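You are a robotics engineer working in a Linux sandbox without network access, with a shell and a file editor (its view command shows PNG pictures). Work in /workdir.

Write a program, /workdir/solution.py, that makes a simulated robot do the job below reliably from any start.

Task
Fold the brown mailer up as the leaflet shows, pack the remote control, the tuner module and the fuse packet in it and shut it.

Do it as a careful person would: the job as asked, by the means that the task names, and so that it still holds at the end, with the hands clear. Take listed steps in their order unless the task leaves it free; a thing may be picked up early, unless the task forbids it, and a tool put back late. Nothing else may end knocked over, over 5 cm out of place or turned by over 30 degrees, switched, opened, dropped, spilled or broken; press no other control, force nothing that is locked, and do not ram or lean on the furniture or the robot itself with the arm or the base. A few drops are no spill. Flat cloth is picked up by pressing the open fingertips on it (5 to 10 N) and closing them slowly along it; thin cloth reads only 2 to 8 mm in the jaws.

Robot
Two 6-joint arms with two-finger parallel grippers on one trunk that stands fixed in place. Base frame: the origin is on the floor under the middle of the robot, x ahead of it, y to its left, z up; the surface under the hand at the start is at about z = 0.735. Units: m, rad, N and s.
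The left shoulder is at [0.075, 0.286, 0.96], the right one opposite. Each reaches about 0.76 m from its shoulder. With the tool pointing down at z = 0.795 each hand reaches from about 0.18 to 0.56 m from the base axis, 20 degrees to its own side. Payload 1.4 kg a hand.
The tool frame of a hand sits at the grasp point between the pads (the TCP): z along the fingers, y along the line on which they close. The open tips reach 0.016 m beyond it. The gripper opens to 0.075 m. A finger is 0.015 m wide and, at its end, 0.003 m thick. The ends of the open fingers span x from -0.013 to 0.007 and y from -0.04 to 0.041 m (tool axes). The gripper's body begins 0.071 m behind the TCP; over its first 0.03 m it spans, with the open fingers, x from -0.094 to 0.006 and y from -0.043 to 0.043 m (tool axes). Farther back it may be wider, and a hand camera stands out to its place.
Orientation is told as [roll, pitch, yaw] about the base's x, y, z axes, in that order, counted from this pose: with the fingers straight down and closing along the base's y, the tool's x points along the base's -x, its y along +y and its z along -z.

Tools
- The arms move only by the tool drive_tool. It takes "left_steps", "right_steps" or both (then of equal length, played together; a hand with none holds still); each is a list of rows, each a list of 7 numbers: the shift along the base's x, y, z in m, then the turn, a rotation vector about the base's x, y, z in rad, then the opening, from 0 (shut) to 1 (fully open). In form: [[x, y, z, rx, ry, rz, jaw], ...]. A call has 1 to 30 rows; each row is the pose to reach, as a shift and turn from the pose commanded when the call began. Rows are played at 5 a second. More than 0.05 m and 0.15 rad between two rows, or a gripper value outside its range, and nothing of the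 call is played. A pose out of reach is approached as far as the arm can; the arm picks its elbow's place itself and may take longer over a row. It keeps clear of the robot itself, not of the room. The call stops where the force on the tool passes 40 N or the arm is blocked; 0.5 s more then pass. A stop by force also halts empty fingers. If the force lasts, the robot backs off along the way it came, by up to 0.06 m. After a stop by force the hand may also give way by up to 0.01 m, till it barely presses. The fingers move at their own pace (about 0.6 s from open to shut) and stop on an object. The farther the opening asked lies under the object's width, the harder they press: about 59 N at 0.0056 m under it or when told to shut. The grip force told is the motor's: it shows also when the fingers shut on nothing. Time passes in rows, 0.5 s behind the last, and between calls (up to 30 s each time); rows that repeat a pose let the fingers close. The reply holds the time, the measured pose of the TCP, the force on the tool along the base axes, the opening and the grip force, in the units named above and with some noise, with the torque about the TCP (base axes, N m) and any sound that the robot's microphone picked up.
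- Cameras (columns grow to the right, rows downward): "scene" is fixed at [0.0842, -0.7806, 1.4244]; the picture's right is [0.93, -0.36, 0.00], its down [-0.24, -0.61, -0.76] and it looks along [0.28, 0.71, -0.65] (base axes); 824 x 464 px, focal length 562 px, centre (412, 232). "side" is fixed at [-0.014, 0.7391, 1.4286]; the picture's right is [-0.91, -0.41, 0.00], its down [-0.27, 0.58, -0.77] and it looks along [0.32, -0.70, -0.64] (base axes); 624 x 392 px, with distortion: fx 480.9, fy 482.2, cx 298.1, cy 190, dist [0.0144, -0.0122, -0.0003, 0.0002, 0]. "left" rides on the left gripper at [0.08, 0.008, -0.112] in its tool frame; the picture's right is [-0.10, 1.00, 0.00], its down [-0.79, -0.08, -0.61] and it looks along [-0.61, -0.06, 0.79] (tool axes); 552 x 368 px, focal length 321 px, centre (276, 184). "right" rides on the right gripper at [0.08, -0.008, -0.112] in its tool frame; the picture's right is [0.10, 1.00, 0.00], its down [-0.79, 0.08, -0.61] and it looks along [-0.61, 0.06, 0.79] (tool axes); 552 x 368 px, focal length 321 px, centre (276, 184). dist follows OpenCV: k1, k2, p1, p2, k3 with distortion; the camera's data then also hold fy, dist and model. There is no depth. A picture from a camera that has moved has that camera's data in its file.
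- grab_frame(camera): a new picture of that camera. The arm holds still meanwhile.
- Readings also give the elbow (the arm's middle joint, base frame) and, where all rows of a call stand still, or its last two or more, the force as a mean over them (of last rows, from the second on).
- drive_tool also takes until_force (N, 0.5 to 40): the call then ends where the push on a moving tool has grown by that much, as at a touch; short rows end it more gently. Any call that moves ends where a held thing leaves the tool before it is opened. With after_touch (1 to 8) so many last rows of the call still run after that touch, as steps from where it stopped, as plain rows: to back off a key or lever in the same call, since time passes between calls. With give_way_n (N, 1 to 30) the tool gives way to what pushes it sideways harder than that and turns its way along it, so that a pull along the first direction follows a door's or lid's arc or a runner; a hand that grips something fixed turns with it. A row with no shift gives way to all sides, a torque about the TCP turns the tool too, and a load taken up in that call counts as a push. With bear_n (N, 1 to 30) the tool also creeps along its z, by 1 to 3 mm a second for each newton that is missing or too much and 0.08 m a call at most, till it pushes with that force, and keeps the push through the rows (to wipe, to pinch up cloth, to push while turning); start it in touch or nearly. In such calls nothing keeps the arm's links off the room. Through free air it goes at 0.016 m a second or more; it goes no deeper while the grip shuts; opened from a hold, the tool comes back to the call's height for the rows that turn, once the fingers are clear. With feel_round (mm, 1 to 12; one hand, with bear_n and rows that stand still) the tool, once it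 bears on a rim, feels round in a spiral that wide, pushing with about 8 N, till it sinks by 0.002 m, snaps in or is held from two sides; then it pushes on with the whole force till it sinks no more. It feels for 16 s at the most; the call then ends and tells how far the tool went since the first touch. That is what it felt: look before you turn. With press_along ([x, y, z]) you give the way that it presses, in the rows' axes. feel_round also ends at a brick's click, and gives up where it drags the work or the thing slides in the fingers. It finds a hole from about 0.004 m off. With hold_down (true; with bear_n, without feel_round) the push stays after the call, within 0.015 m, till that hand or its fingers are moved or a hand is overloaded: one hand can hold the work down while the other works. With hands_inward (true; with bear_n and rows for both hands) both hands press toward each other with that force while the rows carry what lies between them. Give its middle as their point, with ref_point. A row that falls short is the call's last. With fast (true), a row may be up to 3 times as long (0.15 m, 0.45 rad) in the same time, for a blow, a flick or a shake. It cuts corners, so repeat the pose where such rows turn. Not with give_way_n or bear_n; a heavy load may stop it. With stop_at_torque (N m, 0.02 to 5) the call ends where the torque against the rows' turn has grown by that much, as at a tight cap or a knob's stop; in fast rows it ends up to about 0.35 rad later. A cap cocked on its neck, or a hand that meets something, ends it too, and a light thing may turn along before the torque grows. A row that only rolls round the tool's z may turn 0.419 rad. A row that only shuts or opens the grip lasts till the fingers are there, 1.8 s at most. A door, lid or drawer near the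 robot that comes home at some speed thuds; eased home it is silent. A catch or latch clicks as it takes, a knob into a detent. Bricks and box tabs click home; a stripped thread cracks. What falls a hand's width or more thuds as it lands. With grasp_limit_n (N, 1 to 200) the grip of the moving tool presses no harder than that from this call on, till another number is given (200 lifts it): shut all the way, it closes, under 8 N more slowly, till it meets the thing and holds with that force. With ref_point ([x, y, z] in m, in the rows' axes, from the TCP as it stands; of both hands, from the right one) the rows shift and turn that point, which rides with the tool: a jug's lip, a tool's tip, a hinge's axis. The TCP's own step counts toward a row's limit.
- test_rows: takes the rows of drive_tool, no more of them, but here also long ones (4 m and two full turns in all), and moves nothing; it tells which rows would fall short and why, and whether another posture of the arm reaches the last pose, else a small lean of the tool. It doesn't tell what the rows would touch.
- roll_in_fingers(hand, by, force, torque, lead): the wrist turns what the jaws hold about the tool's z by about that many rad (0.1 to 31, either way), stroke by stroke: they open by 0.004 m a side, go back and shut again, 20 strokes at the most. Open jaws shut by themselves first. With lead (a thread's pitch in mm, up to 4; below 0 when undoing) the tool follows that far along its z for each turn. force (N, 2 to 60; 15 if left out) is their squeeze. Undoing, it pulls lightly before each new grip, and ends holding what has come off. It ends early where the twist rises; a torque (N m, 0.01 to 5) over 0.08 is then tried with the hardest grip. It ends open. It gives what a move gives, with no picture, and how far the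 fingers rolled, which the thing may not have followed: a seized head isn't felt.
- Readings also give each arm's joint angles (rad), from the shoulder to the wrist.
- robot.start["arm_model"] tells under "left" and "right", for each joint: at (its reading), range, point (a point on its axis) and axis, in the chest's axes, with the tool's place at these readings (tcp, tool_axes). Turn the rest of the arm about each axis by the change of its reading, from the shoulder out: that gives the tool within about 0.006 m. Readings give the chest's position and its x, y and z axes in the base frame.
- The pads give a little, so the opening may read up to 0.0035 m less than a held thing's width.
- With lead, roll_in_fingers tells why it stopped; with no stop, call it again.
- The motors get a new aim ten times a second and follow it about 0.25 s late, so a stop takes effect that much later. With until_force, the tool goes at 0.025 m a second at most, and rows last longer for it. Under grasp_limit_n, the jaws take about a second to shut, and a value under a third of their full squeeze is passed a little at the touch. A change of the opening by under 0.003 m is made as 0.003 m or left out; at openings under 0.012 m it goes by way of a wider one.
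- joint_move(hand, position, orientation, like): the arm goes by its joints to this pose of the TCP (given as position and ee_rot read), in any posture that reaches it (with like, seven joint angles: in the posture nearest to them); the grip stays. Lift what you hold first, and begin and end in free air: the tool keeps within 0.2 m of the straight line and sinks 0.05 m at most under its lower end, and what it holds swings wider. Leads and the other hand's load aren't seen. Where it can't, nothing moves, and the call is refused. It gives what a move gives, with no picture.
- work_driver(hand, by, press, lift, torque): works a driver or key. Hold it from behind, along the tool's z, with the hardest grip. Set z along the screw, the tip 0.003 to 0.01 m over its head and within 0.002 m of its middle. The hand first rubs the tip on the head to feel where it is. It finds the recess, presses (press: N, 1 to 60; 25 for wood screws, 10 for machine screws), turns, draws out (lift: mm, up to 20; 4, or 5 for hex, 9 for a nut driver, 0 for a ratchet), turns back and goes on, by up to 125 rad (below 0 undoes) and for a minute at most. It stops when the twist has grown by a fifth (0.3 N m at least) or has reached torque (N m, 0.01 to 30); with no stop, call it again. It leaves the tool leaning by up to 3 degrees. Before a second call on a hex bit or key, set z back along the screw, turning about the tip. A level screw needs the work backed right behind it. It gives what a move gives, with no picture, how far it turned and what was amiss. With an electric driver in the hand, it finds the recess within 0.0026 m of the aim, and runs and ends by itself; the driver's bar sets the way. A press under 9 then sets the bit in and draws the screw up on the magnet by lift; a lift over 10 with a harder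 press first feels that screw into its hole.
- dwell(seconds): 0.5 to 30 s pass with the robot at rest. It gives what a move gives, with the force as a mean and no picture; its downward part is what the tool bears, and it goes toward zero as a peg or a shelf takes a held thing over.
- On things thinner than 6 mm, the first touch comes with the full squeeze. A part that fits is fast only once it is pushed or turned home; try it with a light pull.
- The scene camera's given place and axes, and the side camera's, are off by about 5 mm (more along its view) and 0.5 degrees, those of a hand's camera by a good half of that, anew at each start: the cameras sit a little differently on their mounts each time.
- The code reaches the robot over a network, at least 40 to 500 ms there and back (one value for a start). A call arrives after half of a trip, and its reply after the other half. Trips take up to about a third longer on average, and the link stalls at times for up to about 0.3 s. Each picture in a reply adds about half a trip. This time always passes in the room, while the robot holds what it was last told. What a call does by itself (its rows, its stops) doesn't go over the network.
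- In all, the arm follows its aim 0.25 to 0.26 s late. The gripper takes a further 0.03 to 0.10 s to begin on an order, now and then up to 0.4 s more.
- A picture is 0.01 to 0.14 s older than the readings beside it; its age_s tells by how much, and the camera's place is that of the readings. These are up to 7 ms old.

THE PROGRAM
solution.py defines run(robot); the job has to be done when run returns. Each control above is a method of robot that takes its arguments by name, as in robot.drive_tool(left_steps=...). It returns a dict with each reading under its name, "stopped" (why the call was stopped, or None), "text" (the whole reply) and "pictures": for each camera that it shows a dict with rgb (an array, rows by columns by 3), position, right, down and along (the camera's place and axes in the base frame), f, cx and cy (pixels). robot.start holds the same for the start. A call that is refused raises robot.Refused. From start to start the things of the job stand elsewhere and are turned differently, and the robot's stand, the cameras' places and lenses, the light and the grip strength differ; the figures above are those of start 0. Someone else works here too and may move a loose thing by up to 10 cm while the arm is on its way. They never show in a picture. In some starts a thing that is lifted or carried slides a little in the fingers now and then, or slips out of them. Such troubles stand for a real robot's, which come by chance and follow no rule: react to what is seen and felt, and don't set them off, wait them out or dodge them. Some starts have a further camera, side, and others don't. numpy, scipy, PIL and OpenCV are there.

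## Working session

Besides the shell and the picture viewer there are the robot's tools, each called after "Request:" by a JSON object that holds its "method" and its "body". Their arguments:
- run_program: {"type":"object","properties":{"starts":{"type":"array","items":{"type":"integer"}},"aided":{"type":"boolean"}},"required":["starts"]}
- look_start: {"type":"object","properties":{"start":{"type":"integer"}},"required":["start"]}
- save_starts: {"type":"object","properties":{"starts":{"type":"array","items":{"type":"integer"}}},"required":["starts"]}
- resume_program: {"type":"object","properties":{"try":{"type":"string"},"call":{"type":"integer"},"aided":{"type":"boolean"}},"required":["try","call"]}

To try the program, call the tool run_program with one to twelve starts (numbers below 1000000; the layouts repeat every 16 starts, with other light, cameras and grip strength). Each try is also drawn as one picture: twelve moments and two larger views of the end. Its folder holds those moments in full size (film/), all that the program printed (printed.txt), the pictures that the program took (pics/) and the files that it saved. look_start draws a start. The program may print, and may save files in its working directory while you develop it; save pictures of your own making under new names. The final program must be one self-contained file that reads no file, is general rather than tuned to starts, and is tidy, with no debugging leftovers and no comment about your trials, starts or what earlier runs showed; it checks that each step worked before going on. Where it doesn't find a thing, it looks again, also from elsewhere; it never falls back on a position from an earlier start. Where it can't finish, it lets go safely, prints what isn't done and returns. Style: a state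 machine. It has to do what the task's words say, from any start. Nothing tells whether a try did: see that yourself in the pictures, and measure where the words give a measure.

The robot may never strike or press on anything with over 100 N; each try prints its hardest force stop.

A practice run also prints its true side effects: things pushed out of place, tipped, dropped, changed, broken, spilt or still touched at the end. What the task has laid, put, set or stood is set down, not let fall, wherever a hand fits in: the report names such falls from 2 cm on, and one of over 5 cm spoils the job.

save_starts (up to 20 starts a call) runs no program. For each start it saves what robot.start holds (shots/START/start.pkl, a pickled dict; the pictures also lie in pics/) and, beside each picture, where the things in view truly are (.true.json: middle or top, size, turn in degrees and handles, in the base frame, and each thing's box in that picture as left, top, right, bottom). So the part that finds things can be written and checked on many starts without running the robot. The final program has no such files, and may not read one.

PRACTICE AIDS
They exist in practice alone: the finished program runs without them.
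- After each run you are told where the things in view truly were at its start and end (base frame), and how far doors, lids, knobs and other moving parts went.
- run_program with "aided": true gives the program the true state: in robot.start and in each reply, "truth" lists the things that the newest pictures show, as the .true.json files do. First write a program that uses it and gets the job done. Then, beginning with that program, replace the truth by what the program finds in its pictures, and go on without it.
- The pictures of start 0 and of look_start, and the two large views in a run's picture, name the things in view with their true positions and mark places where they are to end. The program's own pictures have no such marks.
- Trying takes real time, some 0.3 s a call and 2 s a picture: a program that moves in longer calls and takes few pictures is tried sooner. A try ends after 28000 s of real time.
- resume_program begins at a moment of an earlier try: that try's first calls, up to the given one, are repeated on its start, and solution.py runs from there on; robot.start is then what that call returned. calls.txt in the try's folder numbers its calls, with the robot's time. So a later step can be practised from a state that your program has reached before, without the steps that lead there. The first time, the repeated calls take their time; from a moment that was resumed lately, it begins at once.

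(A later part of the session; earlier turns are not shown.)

Request:
{"method": "run_program", "body": {"starts": [0], "aided": true}}

```text
start 0: the program ran to its end; ended at 29 s after 33 calls; force stops 0; side effects: none; picture: runs/002_start0/film.png
truly, at the start (base frame, m): brown mailer middle [0.317, -0.02, 0.747], turned -90.0 degrees; remote control middle [0.418, 0.393, 0.754], turned 67.0 degrees; brown mailer inside top [0.321, -0.02, 0.749], turned -90.0 degrees; tuner module middle [0.506, -0.393, 0.754], turned 96.0 degrees; fuse packet middle [0.272, -0.408, 0.754], turned -114.0 degrees; brown mailer left front ear middle [0.226, 0.1, 0.747], turned to -0.0 degrees (shut 90.0, open 0.0); brown mailer left outer wall middle [0.317, 0.114, 0.747], turned to 0.0 degrees (shut 90.0, open 0.0); brown mailer left wall top middle [0.317, 0.153, 0.747], turned to -0.0 degrees (shut 90.0, open 0.0); brown mailer front wall middle [0.225, -0.02, 0.747], turned to 0.0 degrees (shut 90.0, open 0.0); brown mailer left inner wall middle [0.317, 0.191, 0.747], turned to -0.0 degrees (shut 90.0, open 0.0); brown mailer right inner wall middle [0.317, -0.231, 0.747], turned to -0.0 degrees (shut 90.0, open 0.0); brown mailer left back ear middle [0.408, 0.1, 0.747], turned to 0.0 degrees (shut 90.0, open 0.0); brown mailer right wall top middle [0.317, -0.193, 0.747], turned to -0.0 degrees (shut 90.0, open 0.0); brown mailer right outer wall middle [0.317, -0.154, 0.747], turned to 0.0 degrees (shut 90.0, open 0.0); black work board middle [0.397, -0.02, 0.74], turned -90.0 degrees; brown mailer back wall middle [0.409, -0.02, 0.747], turned to -0.0 degrees (shut 90.0, open 0.0)
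truly, at the end (base frame, m): brown mailer middle [0.317, -0.02, 0.747], turned -90.0 degrees; remote control middle [0.418, 0.393, 0.754], turned 67.0 degrees; brown mailer inside top [0.321, -0.02, 0.749], turned -90.0 degrees; tuner module middle [0.506, -0.393, 0.754], turned 96.0 degrees; fuse packet middle [0.272, -0.408, 0.754], turned -114.0 degrees; brown mailer left inner wall middle [0.317, 0.191, 0.747], turned to -0.0 degrees (shut 90.0, open 0.0); brown mailer left wall top middle [0.317, 0.153, 0.747], turned to -0.0 degrees (shut 90.0, open 0.0); brown mailer left outer wall middle [0.317, 0.114, 0.747], turned to 0.0 degrees (shut 90.0, open 0.0); brown mailer right inner wall middle [0.317, -0.231, 0.747], turned to -0.0 degrees (shut 90.0, open 0.0); brown mailer left front ear middle [0.226, 0.1, 0.747], turned to -0.0 degrees (shut 90.0, open 0.0); brown mailer right wall top middle [0.317, -0.193, 0.747], turned to -0.0 degrees (shut 90.0, open 0.0); brown mailer left back ear middle [0.408, 0.1, 0.747], turned to 0.0 degrees (shut 90.0, open 0.0); brown mailer right back ear middle [0.408, -0.14, 0.747], turned to 0.0 degrees (shut 90.0, open 0.0); brown mailer right outer wall middle [0.317, -0.154, 0.747], turned to 0.0 degrees (shut 90.0, open 0.0); brown mailer right lid wing middle [0.499, -0.134, 0.747], turned to 0.0 degrees (shut 90.0, open 0.0); brown mailer left lid wing middle [0.499, 0.093, 0.747], turned to 0.0 degrees (shut 90.0, open 0.0)
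truly, parts that move: brown mailer left front ear turns from 90 (shut) to 0 (open) degrees: -0 at the start, -0 to -0 on the way, -0 at the end; brown mailer left outer wall turns from 90 (shut) to 0 (open) degrees: 0 at the start, 0 to 0 on the way, 0 at the end; brown mailer left wall top turns from 90 (shut) to 0 (open) degrees: -0 at the start, -0 to -0 on the way, -0 at the end; brown mailer front wall turns from 90 (shut) to 0 (open) degrees: 0 at the start, 0 to 0 on the way, 0 at the end; brown mailer left inner wall turns from 90 (shut) to 0 (open) degrees: -0 at the start, -0 to -0 on the way, -0 at the end; brown mailer right inner wall turns from 90 (shut) to 0 (open) degrees: -0 at the start, -0 to -0 on the way, -0 at the end; brown mailer left back ear turns from 90 (shut) to 0 (open) degrees: 0 at the start, 0 to 0 on the way, 0 at the end; brown mailer right wall top turns from 90 (shut) to 0 (open) degrees: -0 at the start, -0 to -0 on the way, -0 at the end
[90.0, 0.0]}, {'name': 'brown mailer right lid wing', 'centre': [0.499, -0.134, 0.747], 'handles': [[0.51, -0.161, 0.747]], 'moves': 'turns', 'axis': [-1.0, 0.0, 0.0], 'pivot': [0.498, -0.107, 0.747], 'now': 0.0, 'shut_open': [90.0, 0.0]}, {'name': 'brown mailer left lid wing', 'centre': [0.499, 0.093, 0.747], 'handles': [[0.51, 0.121, 0.747]], 'moves': 'turns', 'axis': [1.0, 0.0, 0.0], 'pivot': [0.498, 0.067, 0.747], 'now': 0.0, 'shut_open': [90.0, 0.0]}], 'pictures': {}}
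dict_keys(['right']) [array([ 0.3 , -0.45,  1.  ])]
{'stopped': None, 'text': "t: 29.0\nleft_position: [0.2529, 0.3528, 0.9984]\nleft_ee_rot: [0.014, -0.002, 0.009]\nleft_contact_force: [0.8, -0.5, -0.2]\nleft_moment: [0.05, 0.0, 0.05]\nleft_finger_gap: 0.075\nleft_gripper_force: 0.1\nleft_joint angles: [-0.211, -0.113, 0.0, 1.859, 1.391, 1.585, -0.204]\nleft_elbow: [0.05, 0.2978, 1.2222]\nright_position: [0.4189, -0.448, 1.0092]\nright_ee_rot: [-0.01, -0.876, 0.988]\nright_contact_force: [-2.1, 2.9, -2.0]\nright_moment: [-0.06, 0.0, -0.02]\nright_finger_gap: 0.0\nright_gripper_force: 44.8\nright_joint angles: [-0.651, 0.447, 0.0, 1.264, 1.496, 0.696, -1.663]\nright_elbow: [0.1669, -0.3809, 1.198]\nright hand out of reach, approached as far as the arm can: row 23 (row 23: joint 4 at its end (1 is at the shoulder); short by 0.0 m and 0.122 rad)\nright joints allow a turn about the tool's z of: [0.175, -0.349]\nchest position: [0.0, 0.0002, 0.96]\nchest axes: [[1.0, 0.0, 0.0], [0.0, 1.0, 0.0], [0.0, 0.0, 1.0]]", 't': 29.0, 'left_position': [0.2529, 0.3528, 0.9984], 'left_ee_rot': [0.014, -0.002, 0.009], 'left_contact_force': [0.8, -0.5, -0.2], 'left_moment': [0.05, 0.0, 0.05], 'left_finger_gap': 0.075, 'left_gripper_force': 0.1, 'left_joint angles': [-0.211, -0.113, 0.0, 1.859, 1.391, 1.585, -0.204], 'left_elbow': [0.05, 0.2978, 1.2222], 'right_position': [0.4189, -0.448, 1.0092], 'right_ee_rot': [-0.01, -0.876, 0.988], 'right_contact_force': [-2.1, 2.9, -2.0], 'right_moment': [-0.06, 0.0, -0.02], 'right_finger_gap': 0.0, 'right_gripper_force': 44.8, 'right_joint angles': [-0.651, 0.447, 0.0, 1.264, 1.496, 0.696, -1.663], 'right_elbow': [0.1669, -0.3809, 1.198], 'right hand out of reach, approached as far as the arm can': 'row 23 (row 23: joint 4 at its end (1 is at the shoulder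); short by 0.0 m and 0.122 rad)', "right joints allow a turn about the tool's z of": [0.175, -0.349], 'chest position': [0.0, 0.0002, 0.96], 'chest axes': [[1.0, 0.0, 0.0], [0.0, 1.0, 0.0], [0.0, 0.0, 1.0]]} [] 16
```

```bash
cd /workdir && ls -R runs/002_start0 | head -80 | tr '\n' ' ' && cat runs/002_start0/calls.txt | cut -c1-200 | head -12; grep -o "right_position': [^]]*], 'right_ee_rot': [^]]*]" runs/002_start0/printed.txt | uniq; grep -o "'right hand out[^']*': '[^']*'" runs/002_start0/printed.txt; head -c 2000 runs/002_start0/printed.txt; python3 - <<'E'
import re,ast
t=open('runs/002_start0/printed.txt').read()
d={}
for m in re.finditer(r"\{'name': [^}]*\}",t):
    x=ast.literal_eval(m.group(0)); d[x['name']]=x
for k,v in d.items():
    if 'lid' in k or 'flap' in k or 'tuck' in k or 'right' in k and 'ear' in k or 'mailer' not in k: print(v)
print(list(d))
E
```

```text
runs/002_start0: calls.txt film film.png pics printed.txt solution.py  runs/002_start0/film: 00_0s.png 01_3s.png 02_8s.png 03_8s.png 04_16s.png 05_16s.png 06_21s.png 07_23s.png 08_29s.png 09_29s.png 10_29s.png 11_29s.png  runs/002_start0/pics: 000_left.json 000_left.png 000_right.json 000_right.png 000_scene.json 000_scene.png 000_side.json 000_side.png 003_right.json 003_right.png 004_scene.json 004_scene.png 007_right.json 007_right.png 010_right.json 010_right.png 014_right.json 014_right.png 017_right.json 017_right.png 020_right.json 020_right.png 024_scene.json 024_scene.png 025_side.json 025_side.png 028_scene.json 028_scene.png 031_scene.json 031_scene.png 032_right.json 032_right.png 036_scene.json 036_scene.png 1 0.2 s test_rows
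2 2.5 s drive_tool
3 2.8 s grab_frame
4 3.1 s grab_frame
5 3.5 s test_rows
6 4.9 s drive_tool
7 5.2 s grab_frame
8 5.5 s test_rows
9 6.9 s drive_tool
10 7.1 s grab_frame
11 7.5 s test_rows
12 8.5 s drive_tool
right_position': [0.5348, -0.0631, 0.9832], 'right_ee_rot': [0.021, -0.468, 0.002]
right_position': [0.5678, -0.1146, 0.9118], 'right_ee_rot': [-0.012, -0.569, 0.002]
right_position': [0.587, -0.0073, 0.939], 'right_ee_rot': [0.035, -0.688, 0.01]
right_position': [0.584, -0.012, 0.9437], 'right_ee_rot': [0.018, -0.672, 0.007]
right_position': [0.5746, -0.0157, 0.9324], 'right_ee_rot': [-0.003, -0.62, 0.008]
right_position': [0.4117, -0.0231, 0.895], 'right_ee_rot': [-0.049, -0.526, 0.054]
right_position': [0.4088, -0.4461, 1.005], 'right_ee_rot': [-0.004, -0.861, -0.419]
right_position': [0.4183, -0.4499, 1.0093], 'right_ee_rot': [0.016, -0.876, -1.778]
right_position': [0.4168, -0.45, 1.0112], 'right_ee_rot': [0.021, -0.878, -1.8]
right_position': [0.4189, -0.448, 1.0092], 'right_ee_rot': [-0.01, -0.876, 0.988]
'right hand out of reach, approached as far as the arm can': 'row 12 (row 12: joint 4 at its end (1 is at the shoulder); short by 0.001 m and 0.07 rad)'
'right hand out of reach, approached as far as the arm can': 'row 23 (row 23: joint 4 at its end (1 is at the shoulder); short by 0.0 m and 0.122 rad)'
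['stopped', 'text', 't', 'left_position', 'left_ee_rot', 'left_contact_force', 'left_moment', 'left_finger_gap', 'left_gripper_force', 'left_joint angles', 'left_elbow', 'right_position', 'right_ee_rot', 'right_contact_force', 'right_moment', 'right_finger_gap', 'right_gripper_force', 'right_joint angles', 'right_elbow', 'chest position', 'chest axes', 'truth', 'pictures', 'arm_model'] ['Refused', 'start']
{'stopped': None, 'text': "right hand would fall short: row 8 (row 8: the arm can't take that pose from this posture; short by 0.023 m and 0.035 rad; no clear posture reaches the last pose from here; it does with the tool turned by [0.227, 0.0, 0.122] rad about the base axes)", 'right hand would fall short': "row 8 (row 8: the arm can't take that pose from this posture; short by 0.023 m and 0.035 rad; no clear posture reaches the last pose from here; it does with the tool turned by [0.227, 0.0, 0.122] rad about the base axes)", 'truth': [{'name': 'brown mailer', 'centre': [0.317, -0.02, 0.747], 'size': [0.196, 0.113, 0.003], 'yaw': -90.0, 'tilt': 0, 'foot_top_z': [0.746, 0.749]}, {'name': 'remote control', 'centre': [0.418, 0.393, 0.754], 'size': [0.042, 0.146, 0.016], 'yaw': 67.0, 'tilt': 0, 'foot_top_z': [0.746, 0.762]}, {'name': 'brown mailer inside', 'top': [0.321, -0.02, 0.749], 'size': [0.152, 0.086], 'yaw': -90.0}, {'name': 'tuner module', 'centre': [0.506, -0.393, 0.754], 'size': [0.046, 0.092, 0.016], 'yaw': 96.0, 'tilt': 0, 'foot_top_z': [0.746, 0.762]}, {'name': 'fuse packet', 'centre': [0.272, -0.408, 0.754], 'size': [0.04, 0.062, 0.016], 'yaw': -114.0, 'tilt': 0, 'foot_top_z': [0.746, 0.762]}, {'name': 'brown mailer left front ear', 'centre': [0.226, 0.1, 0.747], 'handles': [[0.23, 0.119, 0.747]], 'moves': 'turns', 'axis': [1.0, 0.0, 0.0], 'pivot': [0.224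, 0.075, 0.747], 'now': -0.0, 'shut_open': [90.0, 0.0]}, {'name': 'brown mailer left outer wall', 'centre': [0.317, 0.114, 0.747], 'moves': 'turns', 'axis': [1.0, 0.0, 0.0], 'pivot': [0.317, 0.078, 0.{'name': 'remote control', 'centre': [0.418, 0.393, 0.754], 'size': [0.042, 0.146, 0.016], 'yaw': 67.0, 'tilt': 0, 'foot_top_z': [0.746, 0.762]}
{'name': 'tuner module', 'centre': [0.506, -0.393, 0.754], 'size': [0.046, 0.092, 0.016], 'yaw': 96.0, 'tilt': 0, 'foot_top_z': [0.746, 0.762]}
{'name': 'fuse packet', 'centre': [0.272, -0.408, 0.754], 'size': [0.04, 0.062, 0.016], 'yaw': -114.0, 'tilt': 0, 'foot_top_z': [0.746, 0.762]}
{'name': 'black work board', 'centre': [0.397, -0.02, 0.74], 'size': [0.86, 0.47, 0.011], 'yaw': -90.0, 'tilt': 0, 'foot_top_z': [0.735, 0.746]}
{'name': 'brown mailer lid', 'centre': [0.499, -0.02, 0.747], 'moves': 'turns', 'axis': [0.0, -1.0, 0.0], 'pivot': [0.444, -0.02, 0.747], 'now': -0.0, 'shut_open': [90.0, 0.0]}
{'name': 'brown mailer tuck flap', 'centre': [0.586, -0.02, 0.747], 'handles': [[0.61, -0.02, 0.747]], 'moves': 'turns', 'axis': [0.0, -1.0, 0.0], 'pivot': [0.554, -0.02, 0.747], 'now': -0.0, 'shut_open': [90.0, 0.0]}
{'name': 'brown mailer right lid wing', 'centre': [0.499, -0.134, 0.747], 'handles': [[0.51, -0.161, 0.747]], 'moves': 'turns', 'axis': [-1.0, 0.0, 0.0], 'pivot': [0.498, -0.107, 0.747], 'now': 0.0, 'shut_open': [90.0, 0.0]}
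{'name': 'brown mailer right back ear', 'centre': [0.408, -0.14, 0.747], 'handles': [[0.404, -0.159, 0.747]], 'moves': 'turns', 'axis': [-1.0, 0.0, 0.0], 'pivot': [0.41, -0.115, 0.747], 'now': 0.0, 'shut_open': [90.0, 0.0]}
{'name': 'brown mailer left lid wing', 'centre': [0.499, 0.093, 0.747], 'handles': [[0.51, 0.121, 0.747]], 'moves': 'turns', 'axis': [1.0, 0.0, 0.0], 'pivot': [0.498, 0.067, 0.747], 'now': 0.0, 'shut_open': [90.0, 0.0]}
['brown mailer', 'remote control', 'brown mailer inside', 'tuner module', 'fuse packet', 'brown mailer left front ear', 'brown mailer left outer wall', 'brown mailer left wall top', 'brown mailer front wall', 'brown mailer left inner wall', 'brown mailer right inner wall', 'brown mailer left back ear', 'brown mailer right wall top', 'brown mailer right outer wall', 'black work board', 'brown mailer back wall', 'brown mailer lid', 'brown mailer tuck flap', 'brown mailer right lid wing', 'mailer leaflet', 'brown mailer right back ear', 'brown mailer left lid wing']
```

View /workdir/runs/002_start0/film.png

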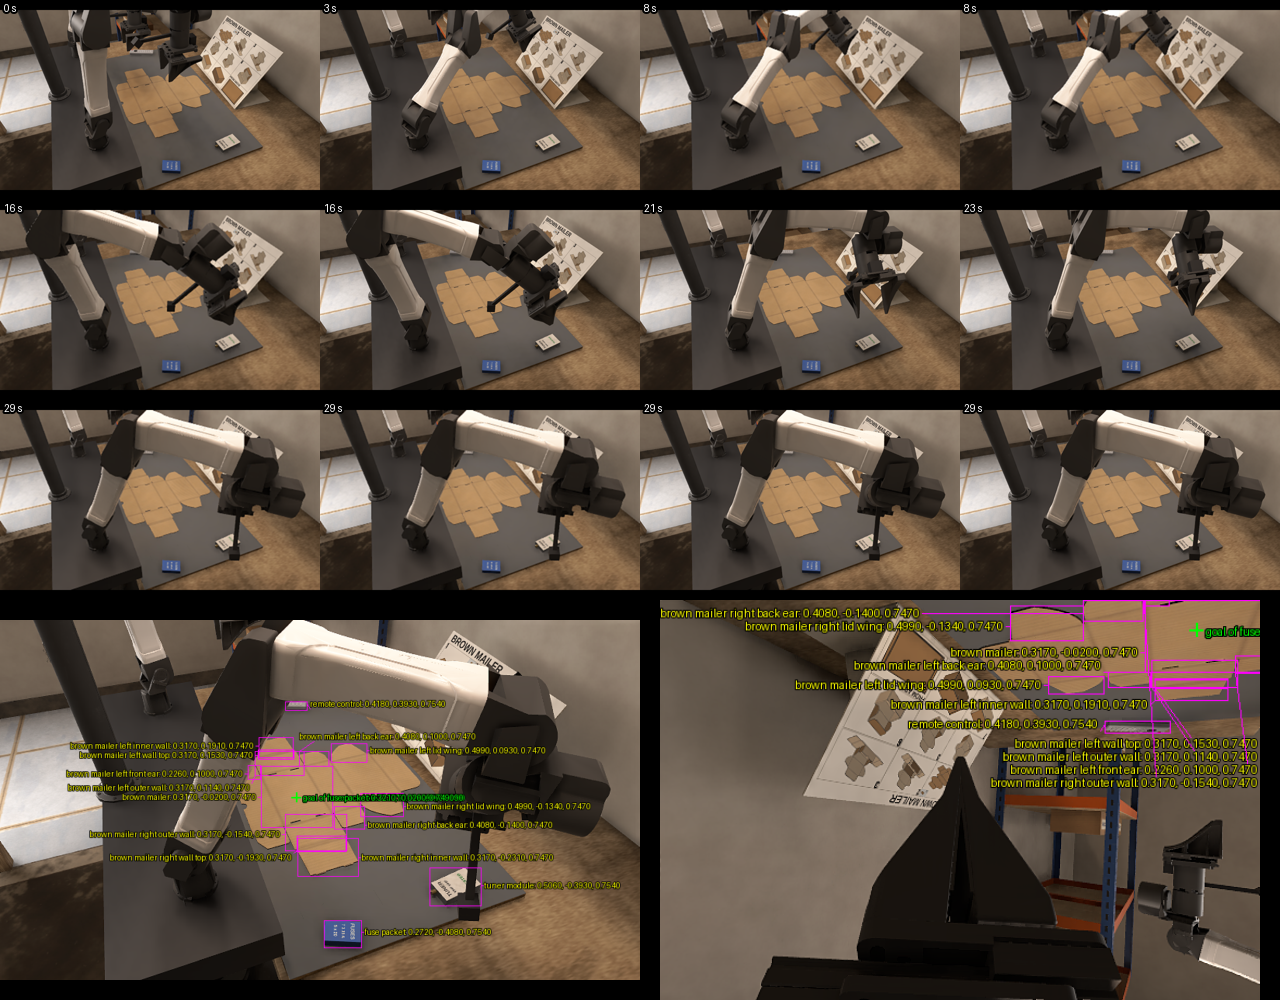

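```bash
cd /workdir && python3 - <<'E'
import cv2,numpy as np
ims=[cv2.resize(cv2.rotate(cv2.imread(f'runs/002_start0/pics/{n}_right.png'),cv2.ROTATE_180),None,fx=1.7,fy=1.7,interpolation=cv2.INTER_CUBIC) for n in ['003','007','010','020']]
cv2.imwrite('v.png',np.vstack([np.hstack(ims[:2]),np.hstack(ims[2:])]))
E
grep -o "'stopped': [^,]*," runs/002_start0/printed.txt | uniq; grep -o "'right hand would fall short': \"[^\"]*\"" runs/002_start0/printed.txt; grep -o "{'name': 'mailer leaflet'[^}]*}" runs/002_start0/printed.txt | head -1
```

```text
'stopped': None,
'right hand would fall short': "row 8 (row 8: the arm can't take that pose from this posture; short by 0.023 m and 0.035 rad; no clear posture reaches the last pose from here; it does with the tool turned by [0.227, 0.0, 0.122] rad about the base axes)"
'right hand would fall short': "row 1, 2, 3, 4 (row 1: the arm can't take that pose from this posture; short by 0.01 m and 0.07 rad; no clear posture reaches the last pose from here; it does with the tool turned by [0.349, -0.367, 0.087] rad about the base axes)"
'right hand would fall short': "row 1, 2, 3, 4, 5 (row 1: the arm can't take that pose from this posture; short by 0.019 m and 0.087 rad; no clear posture reaches the last pose from here; it does with the tool turned by [0.262, 0.0, 0.0] rad about the base axes)"
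{'name': 'mailer leaflet', 'centre': [0.768, -0.03, 0.868], 'size': [0.42, 0.193, 0.265], 'yaw': -93.0, 'tilt': 0, 'foot_top_z': [0.735, 1.0]}
```

View /workdir/v.png

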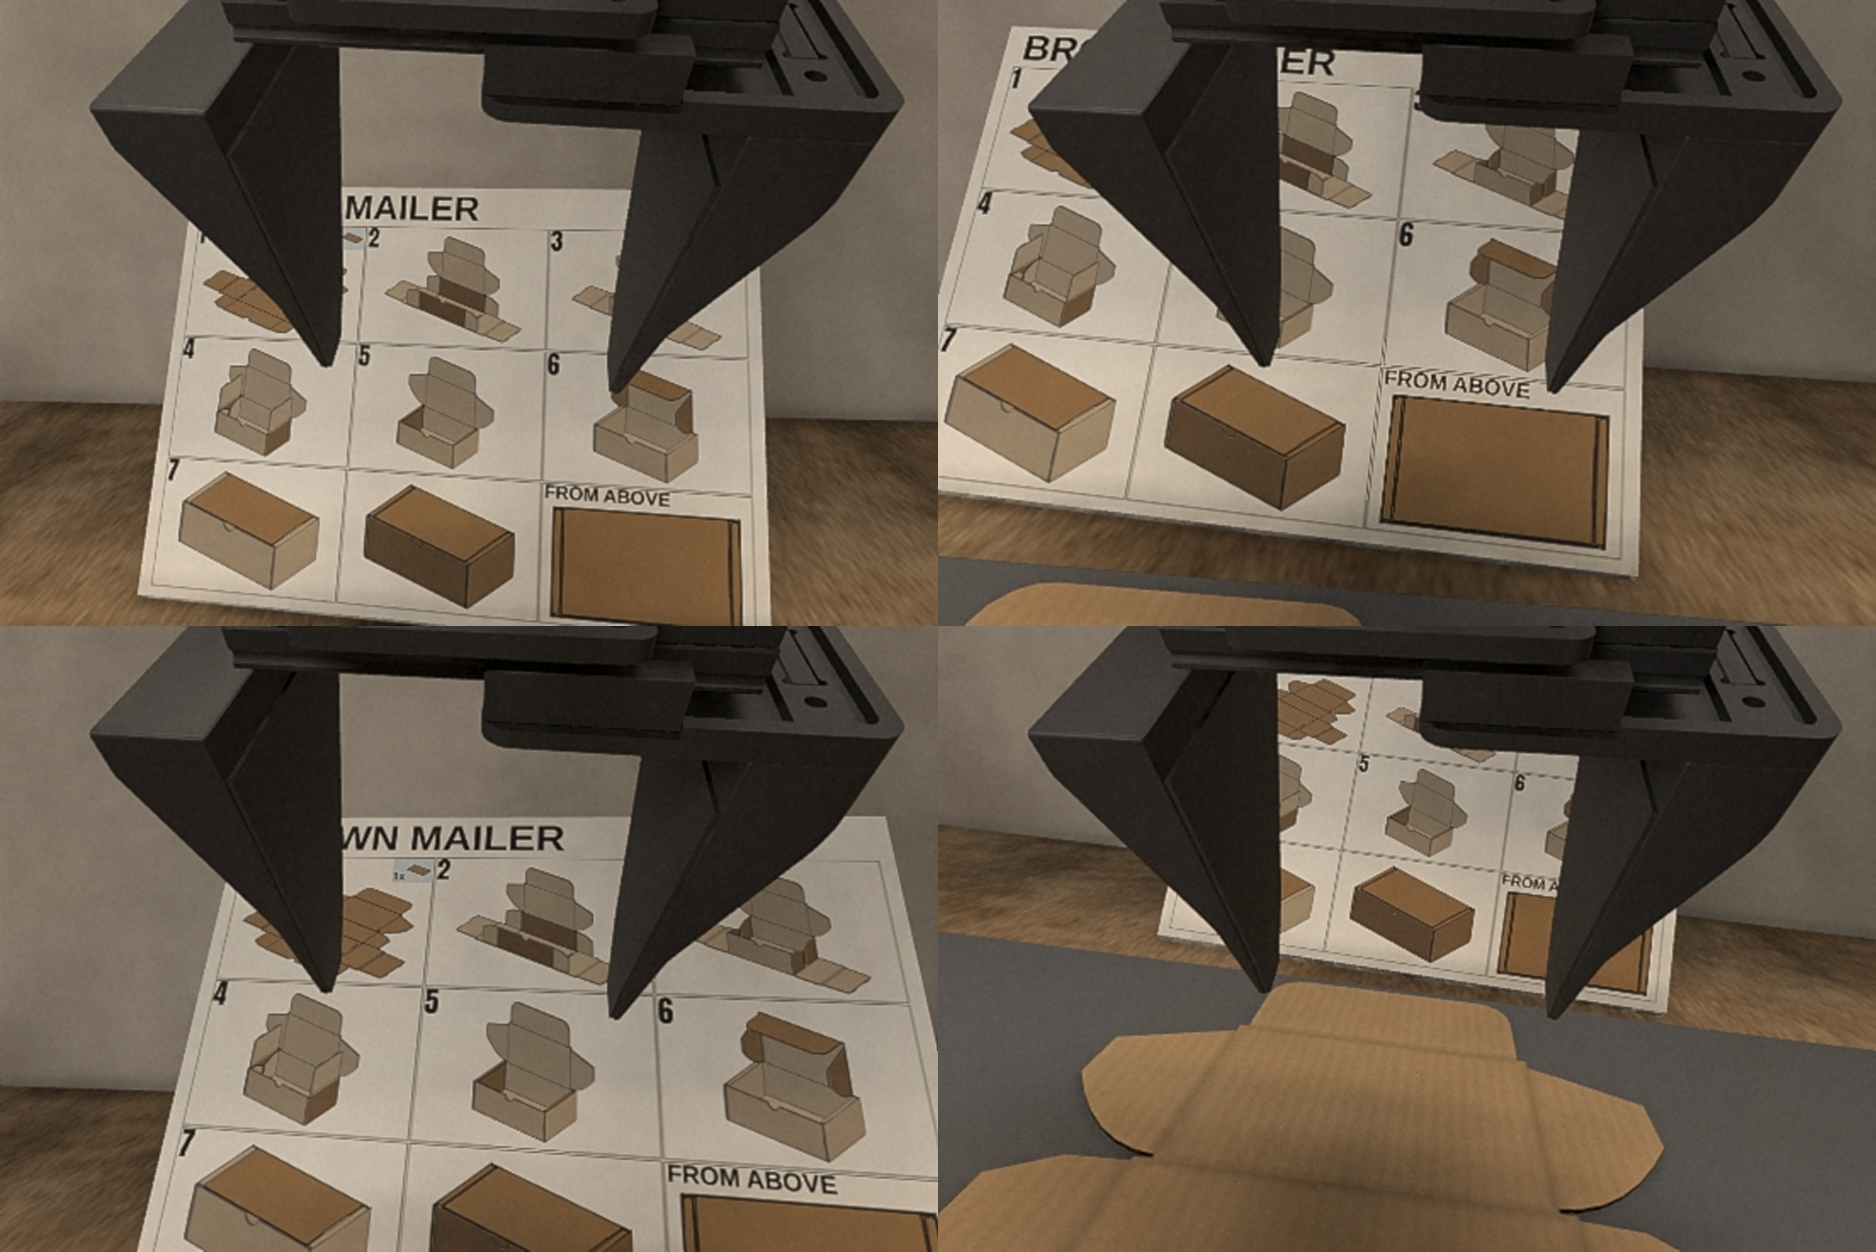

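```bash
cd /workdir && cat > t2.py <<'E'
import pickle,numpy as np,cv2,json
from scipy.spatial.transform import Rotation as Rot
np.set_printoptions(precision=4,suppress=True,linewidth=150)
for s in (0,5,11):
  st=pickle.load(open(f'shots/{s}/start.pkl','rb'))
  for h in('left','right'):
    m=st['arm_model'][h]
    q=np.array([0,0,0,np.pi/2,np.pi/2,np.pi/2,0])
    R=np.eye(3);t=np.zeros(3);out=[]
    for j in range(7):
        if j==2: continue
        p=np.array(m['point'][j]);a=np.array(m['axis'][j]);a/=np.linalg.norm(a)
        out.append(np.r_[R@p+t,R@a])
        r=Rot.from_rotvec(a*(q[j]-m['at'][j])).as_matrix()
        t=t+R@(p-r@p);R=R@r
    if s==0 or h=='left': print(s,h);print(np.array(out));print(R@m['tcp']+t,(R@np.array(m['tool_axes']).T).ravel())
def rect(p,c,yaw=0,sc=2400):
    xs=np.arange(0.33,-0.17,-1/sc);ys=np.arange(0.28,-0.28,-1/sc)
    Y,X=np.meshgrid(ys,xs)
    P=np.stack([X+c[0],Y+c[1],0*X+0.749],-1)-p['position']
    z=P@p['along'];u=P@p['right']/z*p['f']+p['cx'];v=P@p['down']/z*p['f']+p['cy']
    return cv2.remap(p['rgb'][...,::-1],(u-.5).astype('f4'),(v-.5).astype('f4'),cv2.INTER_CUBIC)
st=pickle.load(open('shots/6/start.pkl','rb'))
cv2.imwrite('v.png',rect(st['pictures']['scene'],(0.31,-0.045),sc=1800))
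E
python3 t2.py; python3 -c "import mujoco" ; python3 -c "import matplotlib"; python3 -c "import numba"; which gcc g++ cc; python3 -V
```

```text
0 left
[[ 0.06    0.3    -0.0409  0.      0.     -1.    ]
 [ 0.08    0.3     0.      0.      1.      0.    ]
 [ 0.08    0.2999  0.264   0.      1.     -0.    ]
 [ 0.325   0.2999  0.3241  0.      1.     -0.    ]
 [ 0.3645  0.3     0.25    1.     -0.0001  0.    ]
 [ 0.325   0.3     0.2147  0.      0.0001  1.    ]]
[0.281  0.3    0.0837] [-1.      0.0002 -0.      0.0001  1.     -0.0001  0.     -0.0001 -1.    ]
0 right
[[ 0.06   -0.3    -0.0409  0.      0.      1.    ]
 [ 0.08   -0.2999  0.      0.0001  1.      0.    ]
 [ 0.08   -0.3     0.264   0.0001  1.     -0.    ]
 [ 0.325  -0.3     0.3239  0.0001  1.     -0.    ]
 [ 0.3645 -0.3     0.25   -1.      0.0001 -0.    ]
 [ 0.325  -0.3     0.2146  0.     -0.     -1.    ]]
[ 0.281  -0.3     0.0836] [-1.      0.      0.      0.0001  1.     -0.     -0.     -0.0001 -1.    ]
5 left
[[ 0.06    0.3    -0.0409  0.      0.     -1.    ]
 [ 0.0799  0.3     0.     -0.0001  1.      0.    ]
 [ 0.08    0.2999  0.264  -0.0001  1.      0.    ]
 [ 0.325   0.3     0.324  -0.0001  1.      0.    ]
 [ 0.3644  0.3     0.25    1.      0.0001 -0.0001]
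 [ 0.325   0.3     0.2147  0.0001 -0.      1.    ]]
[0.281  0.3    0.0837] [-1.     -0.0001 -0.0001 -0.0002  1.      0.      0.     -0.     -1.    ]
11 left
[[ 0.06    0.3    -0.0409  0.      0.     -1.    ]
 [ 0.08    0.3    -0.      0.      1.      0.    ]
 [ 0.08    0.3     0.264   0.      1.      0.    ]
 [ 0.325   0.3     0.3239  0.      1.      0.    ]
 [ 0.3645  0.3     0.25    1.     -0.     -0.0001]
 [ 0.325   0.3     0.2147  0.0001  0.      1.    ]]
[0.281  0.3    0.0837] [-1.      0.     -0.0001  0.      1.     -0.      0.0001 -0.0001 -1.    ]
Python 3.13.15Traceback (most recent call last):
  File "<string>", line 1, in <module>
    import matplotlib
ModuleNotFoundError: No module named 'matplotlib'
Traceback (most recent call last):
  File "<string>", line 1, in <module>
    import numba
ModuleNotFoundError: No module named 'numba'
which: no gcc in (/usr/local/sbin:/usr/local/bin:/usr/sbin:/usr/bin:/sbin:/bin)
which: no g++ in (/usr/local/sbin:/usr/local/bin:/usr/sbin:/usr/bin:/sbin:/bin)
which: no cc in (/usr/local/sbin:/usr/local/bin:/usr/sbin:/usr/bin:/sbin:/bin)
```

View /workdir/v.png

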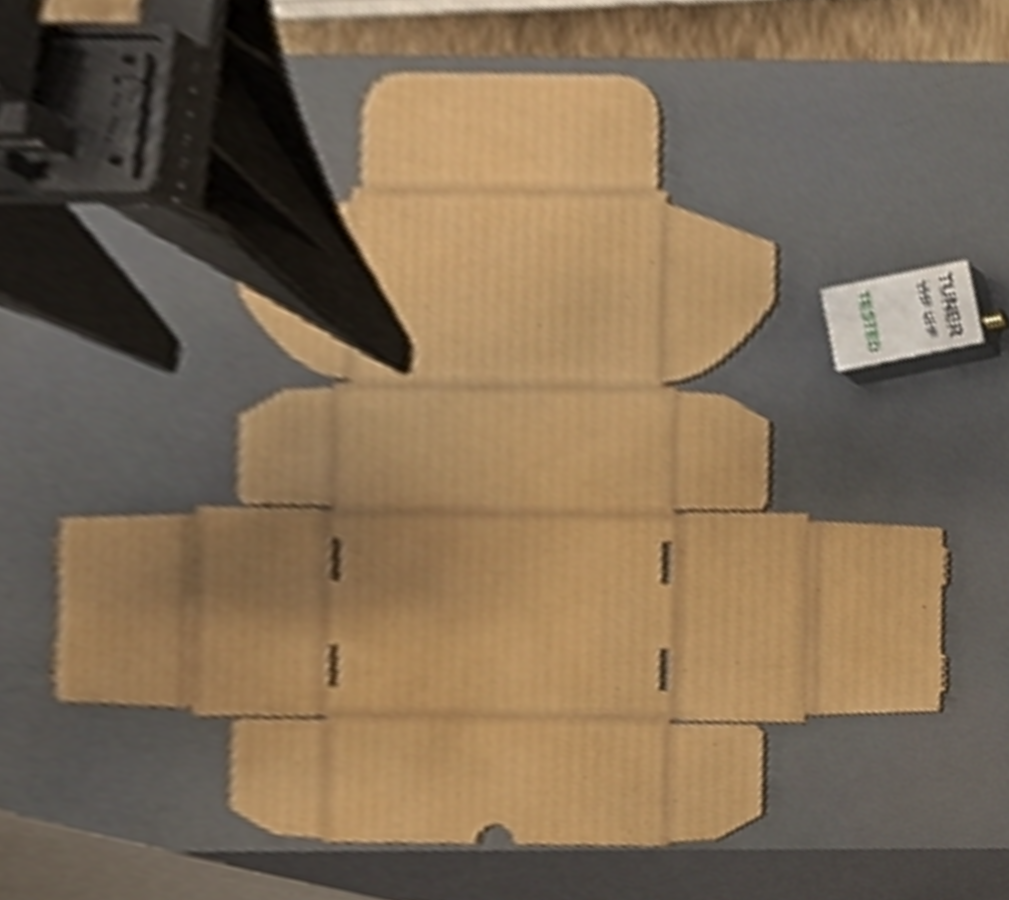

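```bash
cd /workdir && python3 -c "
import mujoco; print(mujoco.__version__)
m=mujoco.MjModel.from_xml_string('<mujoco><worldbody><body><freejoint/><geom size=\".1\"/></body></worldbody></mujoco>'); d=mujoco.MjData(m); mujoco.mj_step(m,d); print(d.qpos)
"; MUJOCO_GL=osmesa python3 -c "
import mujoco
m=mujoco.MjModel.from_xml_string('<mujoco><worldbody><body><freejoint/><geom size=\".1\"/></body></worldbody></mujoco>'); d=mujoco.MjData(m)
r=mujoco.Renderer(m); r.update_scene(d); print(r.render().shape)" 2>&1 | tail -1
```

```text
3.10.0
[ 0.000e+00  0.000e+00 -3.924e-05  1.000e+00  0.000e+00  0.000e+00
  0.000e+00]
AttributeError: 'NoneType' object has no attribute 'glGetError'
```

```bash
mkdir -p /workdir/dev && cd /workdir && cat > dev/kin.py <<'E'
import numpy as np
import cv2
from scipy.spatial.transform import Rotation as Rot

HANDS = ("left", "right")
SIDE = {"left": 1.0, "right": -1.0}
DOWN = np.diag([-1.0, 1.0, -1.0])
WRIST_TO_TCP = np.array([0.044, 0.0, 0.1663])
Q_LOW = np.array([-2.58, -1.535, -1.535, -3.106, -1.535, -2.059])
Q_HIGH = np.array([2.58, 2.059, 1.483, -0.035, 1.535, 2.059])


def rx(a):
    c, s = np.cos(a), np.sin(a)
    return np.array([[1, 0, 0], [0, c, -s], [0, s, c]])


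def ry(a):
    c, s = np.cos(a), np.sin(a)
    return np.array([[c, 0, s], [0, 1, 0], [-s, 0, c]])


def rz(a):
    c, s = np.cos(a), np.sin(a)
    return np.array([[c, -s, 0], [s, c, 0], [0, 0, 1]])


def rexp(v):
    return cv2.Rodrigues(np.asarray(v, float))[0]


def rlog(R):
    return Rot.from_matrix(R).as_rotvec()


def unit(v):
    v = np.asarray(v, float)
    return v / np.linalg.norm(v)


def joints_from_reading(hand, a):
    s = SIDE[hand]
    return np.array([-s * a[0], a[1], a[3] - np.pi / 2, a[4] - np.pi / 2, s * (a[5] - np.pi / 2), s * a[6]])


def chain(hand, q):
    """Points and axes of the six joints, and the tool's position and axes."""
    R1 = rz(q[0])
    p1 = np.array([0.06, 0.3 * SIDE[hand], 0.96])
    p2 = p1 + 0.02 * R1[:, 0]
    p3 = p2 + R1 @ ry(q[1]) @ [0, 0, 0.264]
    p4 = p3 + R1 @ ry(q[1] + q[2]) @ [0.245, 0, 0.06]
    R4 = R1 @ ry(q[1] + q[2] + q[3])
    p5 = p4 - 0.074 * R4[:, 2]
    R5 = R4 @ rx(q[4])
    R = R5 @ rz(q[5]) @ DOWN
    axes = np.array([R1[:, 2], R1[:, 1], R1[:, 1], R1[:, 1], R4[:, 0], R5[:, 2]])
    return np.array([p1, p2, p3, p4, p5, p5]), axes, p5 + R @ WRIST_TO_TCP, R


def fk(hand, q):
    return chain(hand, q)[2:]


def ik(hand, p, R, margin=0.03):
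    """Joint angles for a TCP pose, or None where the arm cannot take it."""
    w = p - R @ WRIST_TO_TCP - [0.06, 0.3 * SIDE[hand], 0.96]
    q1 = np.arctan2(w[1], w[0])
    M = rz(-q1) @ R @ DOWN
    q5 = -np.arcsin(np.clip(M[1, 2], -1, 1))
    pitch = np.arctan2(M[0, 2], M[2, 2])
    q6 = np.arctan2(M[1, 0], M[1, 1])
    r = np.hypot(w[0], w[1]) - 0.02 + 0.074 * np.sin(pitch)
    z = w[2] + 0.074 * np.cos(pitch)
    upper, fore, d = 0.264, np.hypot(0.245, 0.06), np.hypot(r, z)
    if not 0.1 < d < upper + fore - 0.1 * margin:
        return None
    bend = np.arccos((d * d - upper ** 2 - fore ** 2) / (2 * upper * fore))
    q2 = np.arctan2(r, z) - np.arctan2(fore * np.sin(bend), upper + fore * np.cos(bend))
    q3 = bend - np.arctan2(0.245, 0.06)
    q = np.array([q1, q2, q3, pitch - q2 - q3, q5, q6])
    return q if np.all(q > Q_LOW + margin) and np.all(q < Q_HIGH - margin) else None
E
cat > dev/exp1.py <<'E'
import pickle
def rpy(v): return Rot.from_euler('xyz',v).as_matrix()@DOWN
def run(robot):
    log=[]
    Q={}
    for h in HANDS:
        p=np.array([0.28,0.3*SIDE[h],0.98]);R=DOWN
        r=robot.joint_move(hand=h,position=list(p),orientation=[0,0,0])
        Q[h]=ik(h,p,R)
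        print(r['text'])
    def go(jaw=1,**t):
        n=max(2,max(int(np.ceil(np.abs(q-Q[h]).sum()/0.11)) for h,q in t.items()))
        paths={h:[Q[h]+(q-Q[h])*(i+1)/n for i in range(n)] for h,q in t.items()}
        q0=dict(Q)
        for a in range(0,n,30):
            kw={}
            for h in t:
                p0,R0=fk(h,Q[h]);rows=[]
                for q in paths[h][a:a+30]:
                    p,R=fk(h,q);rows.append([*map(float,p-p0),*map(float,rlog(R@R0.T)),jaw]);Q[h]=q
                kw[h+'_steps']=rows
            r=robot.drive_tool(**kw)
            if 'short' in r['text'] or r['stopped']: print(r['text'])
        log.append(dict(q0=q0,q=dict(Q),r={k:v for k,v in r.items() if k!='truth'}))
        return r
    c=np.array([t for t in robot.start['truth'] if t['name']=='brown mailer'][0]['centre'])
    rng=np.random.default_rng(0)
    park={h:ik(h,np.array([0.2,0.55*SIDE[h],0.95]),rz(SIDE[h])@DOWN) for h in HANDS}
    home=dict(Q)
    log[:]=[]
    for h in HANDS:
        k=0
        while k<22:
            p=c+[rng.uniform(-.1,.2),SIDE[h]*rng.uniform(-0.05,.25),rng.uniform(.06,.22)]
            R=rexp([rng.uniform(-.5,.5),rng.uniform(-.5,.5),0])@rz(-SIDE[h]*rng.uniform(-1.2,2.6))@DOWN
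            q=ik(h,p,R,0.1)
            if q is None: continue
            cam=p+R@[0.08,0,-0.112];d=R@[-0.4,0,0.9];hit=cam+d*(0.747-cam[2])/d[2]
            if np.linalg.norm(hit-c-[0.05,0,0])>0.09 or cam[0]<0.2: continue
            k+=1
            go(**{h:q},jaw=1 if k%2 else 0)
            r=robot.grab_frame(camera=h)
            log[-1]['pic']=r['pictures'][h];log[-1]['h']=h
            log[-1]['r2']={k:v for k,v in r.items() if k not in('truth','pictures')}
            if k%4==0: log[-1]['scene']=robot.grab_frame(camera='scene')['pictures']['scene']
        go(**{h:home[h]})
    pickle.dump(log,open('log.pkl','wb'))
E
cat dev/kin.py dev/exp1.py > solution.py; cd dev; python3 - <<'E'
from kin import *
import pickle
st=pickle.load(open('../shots/0/start.pkl','rb'))
for h in HANDS:
    q=joints_from_reading(h,st[h+'_joint angles']);p,R=fk(h,q);print(q,p,st[h+'_position'],Rot.from_matrix(R@DOWN).as_euler('xyz'),st[h+'_ee_rot'],ik(h,p,R,0))
E
```

```text
[-0.74        0.222      -0.02279633 -0.21279633  0.00520367  0.726     ] [0.26281373 0.07642926 0.98697711] [0.2628, 0.0761, 0.987] [-0.00513304 -0.01361948 -0.01392968] [-0.005, -0.014, -0.016] [-0.74        0.222      -0.02279633 -0.21279633  0.00520367  0.726     ]
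[ 0.208       0.15       -0.08879633 -0.07479633  0.01379633 -0.202     ] [ 0.31975654 -0.23381166  1.02521158] [0.3197, -0.2335, 1.025] [ 0.01624275 -0.01054846  0.0060081 ] [0.017, -0.011, 0.005] [ 0.208       0.15       -0.08879633 -0.07479633  0.01379633 -0.202     ]
```

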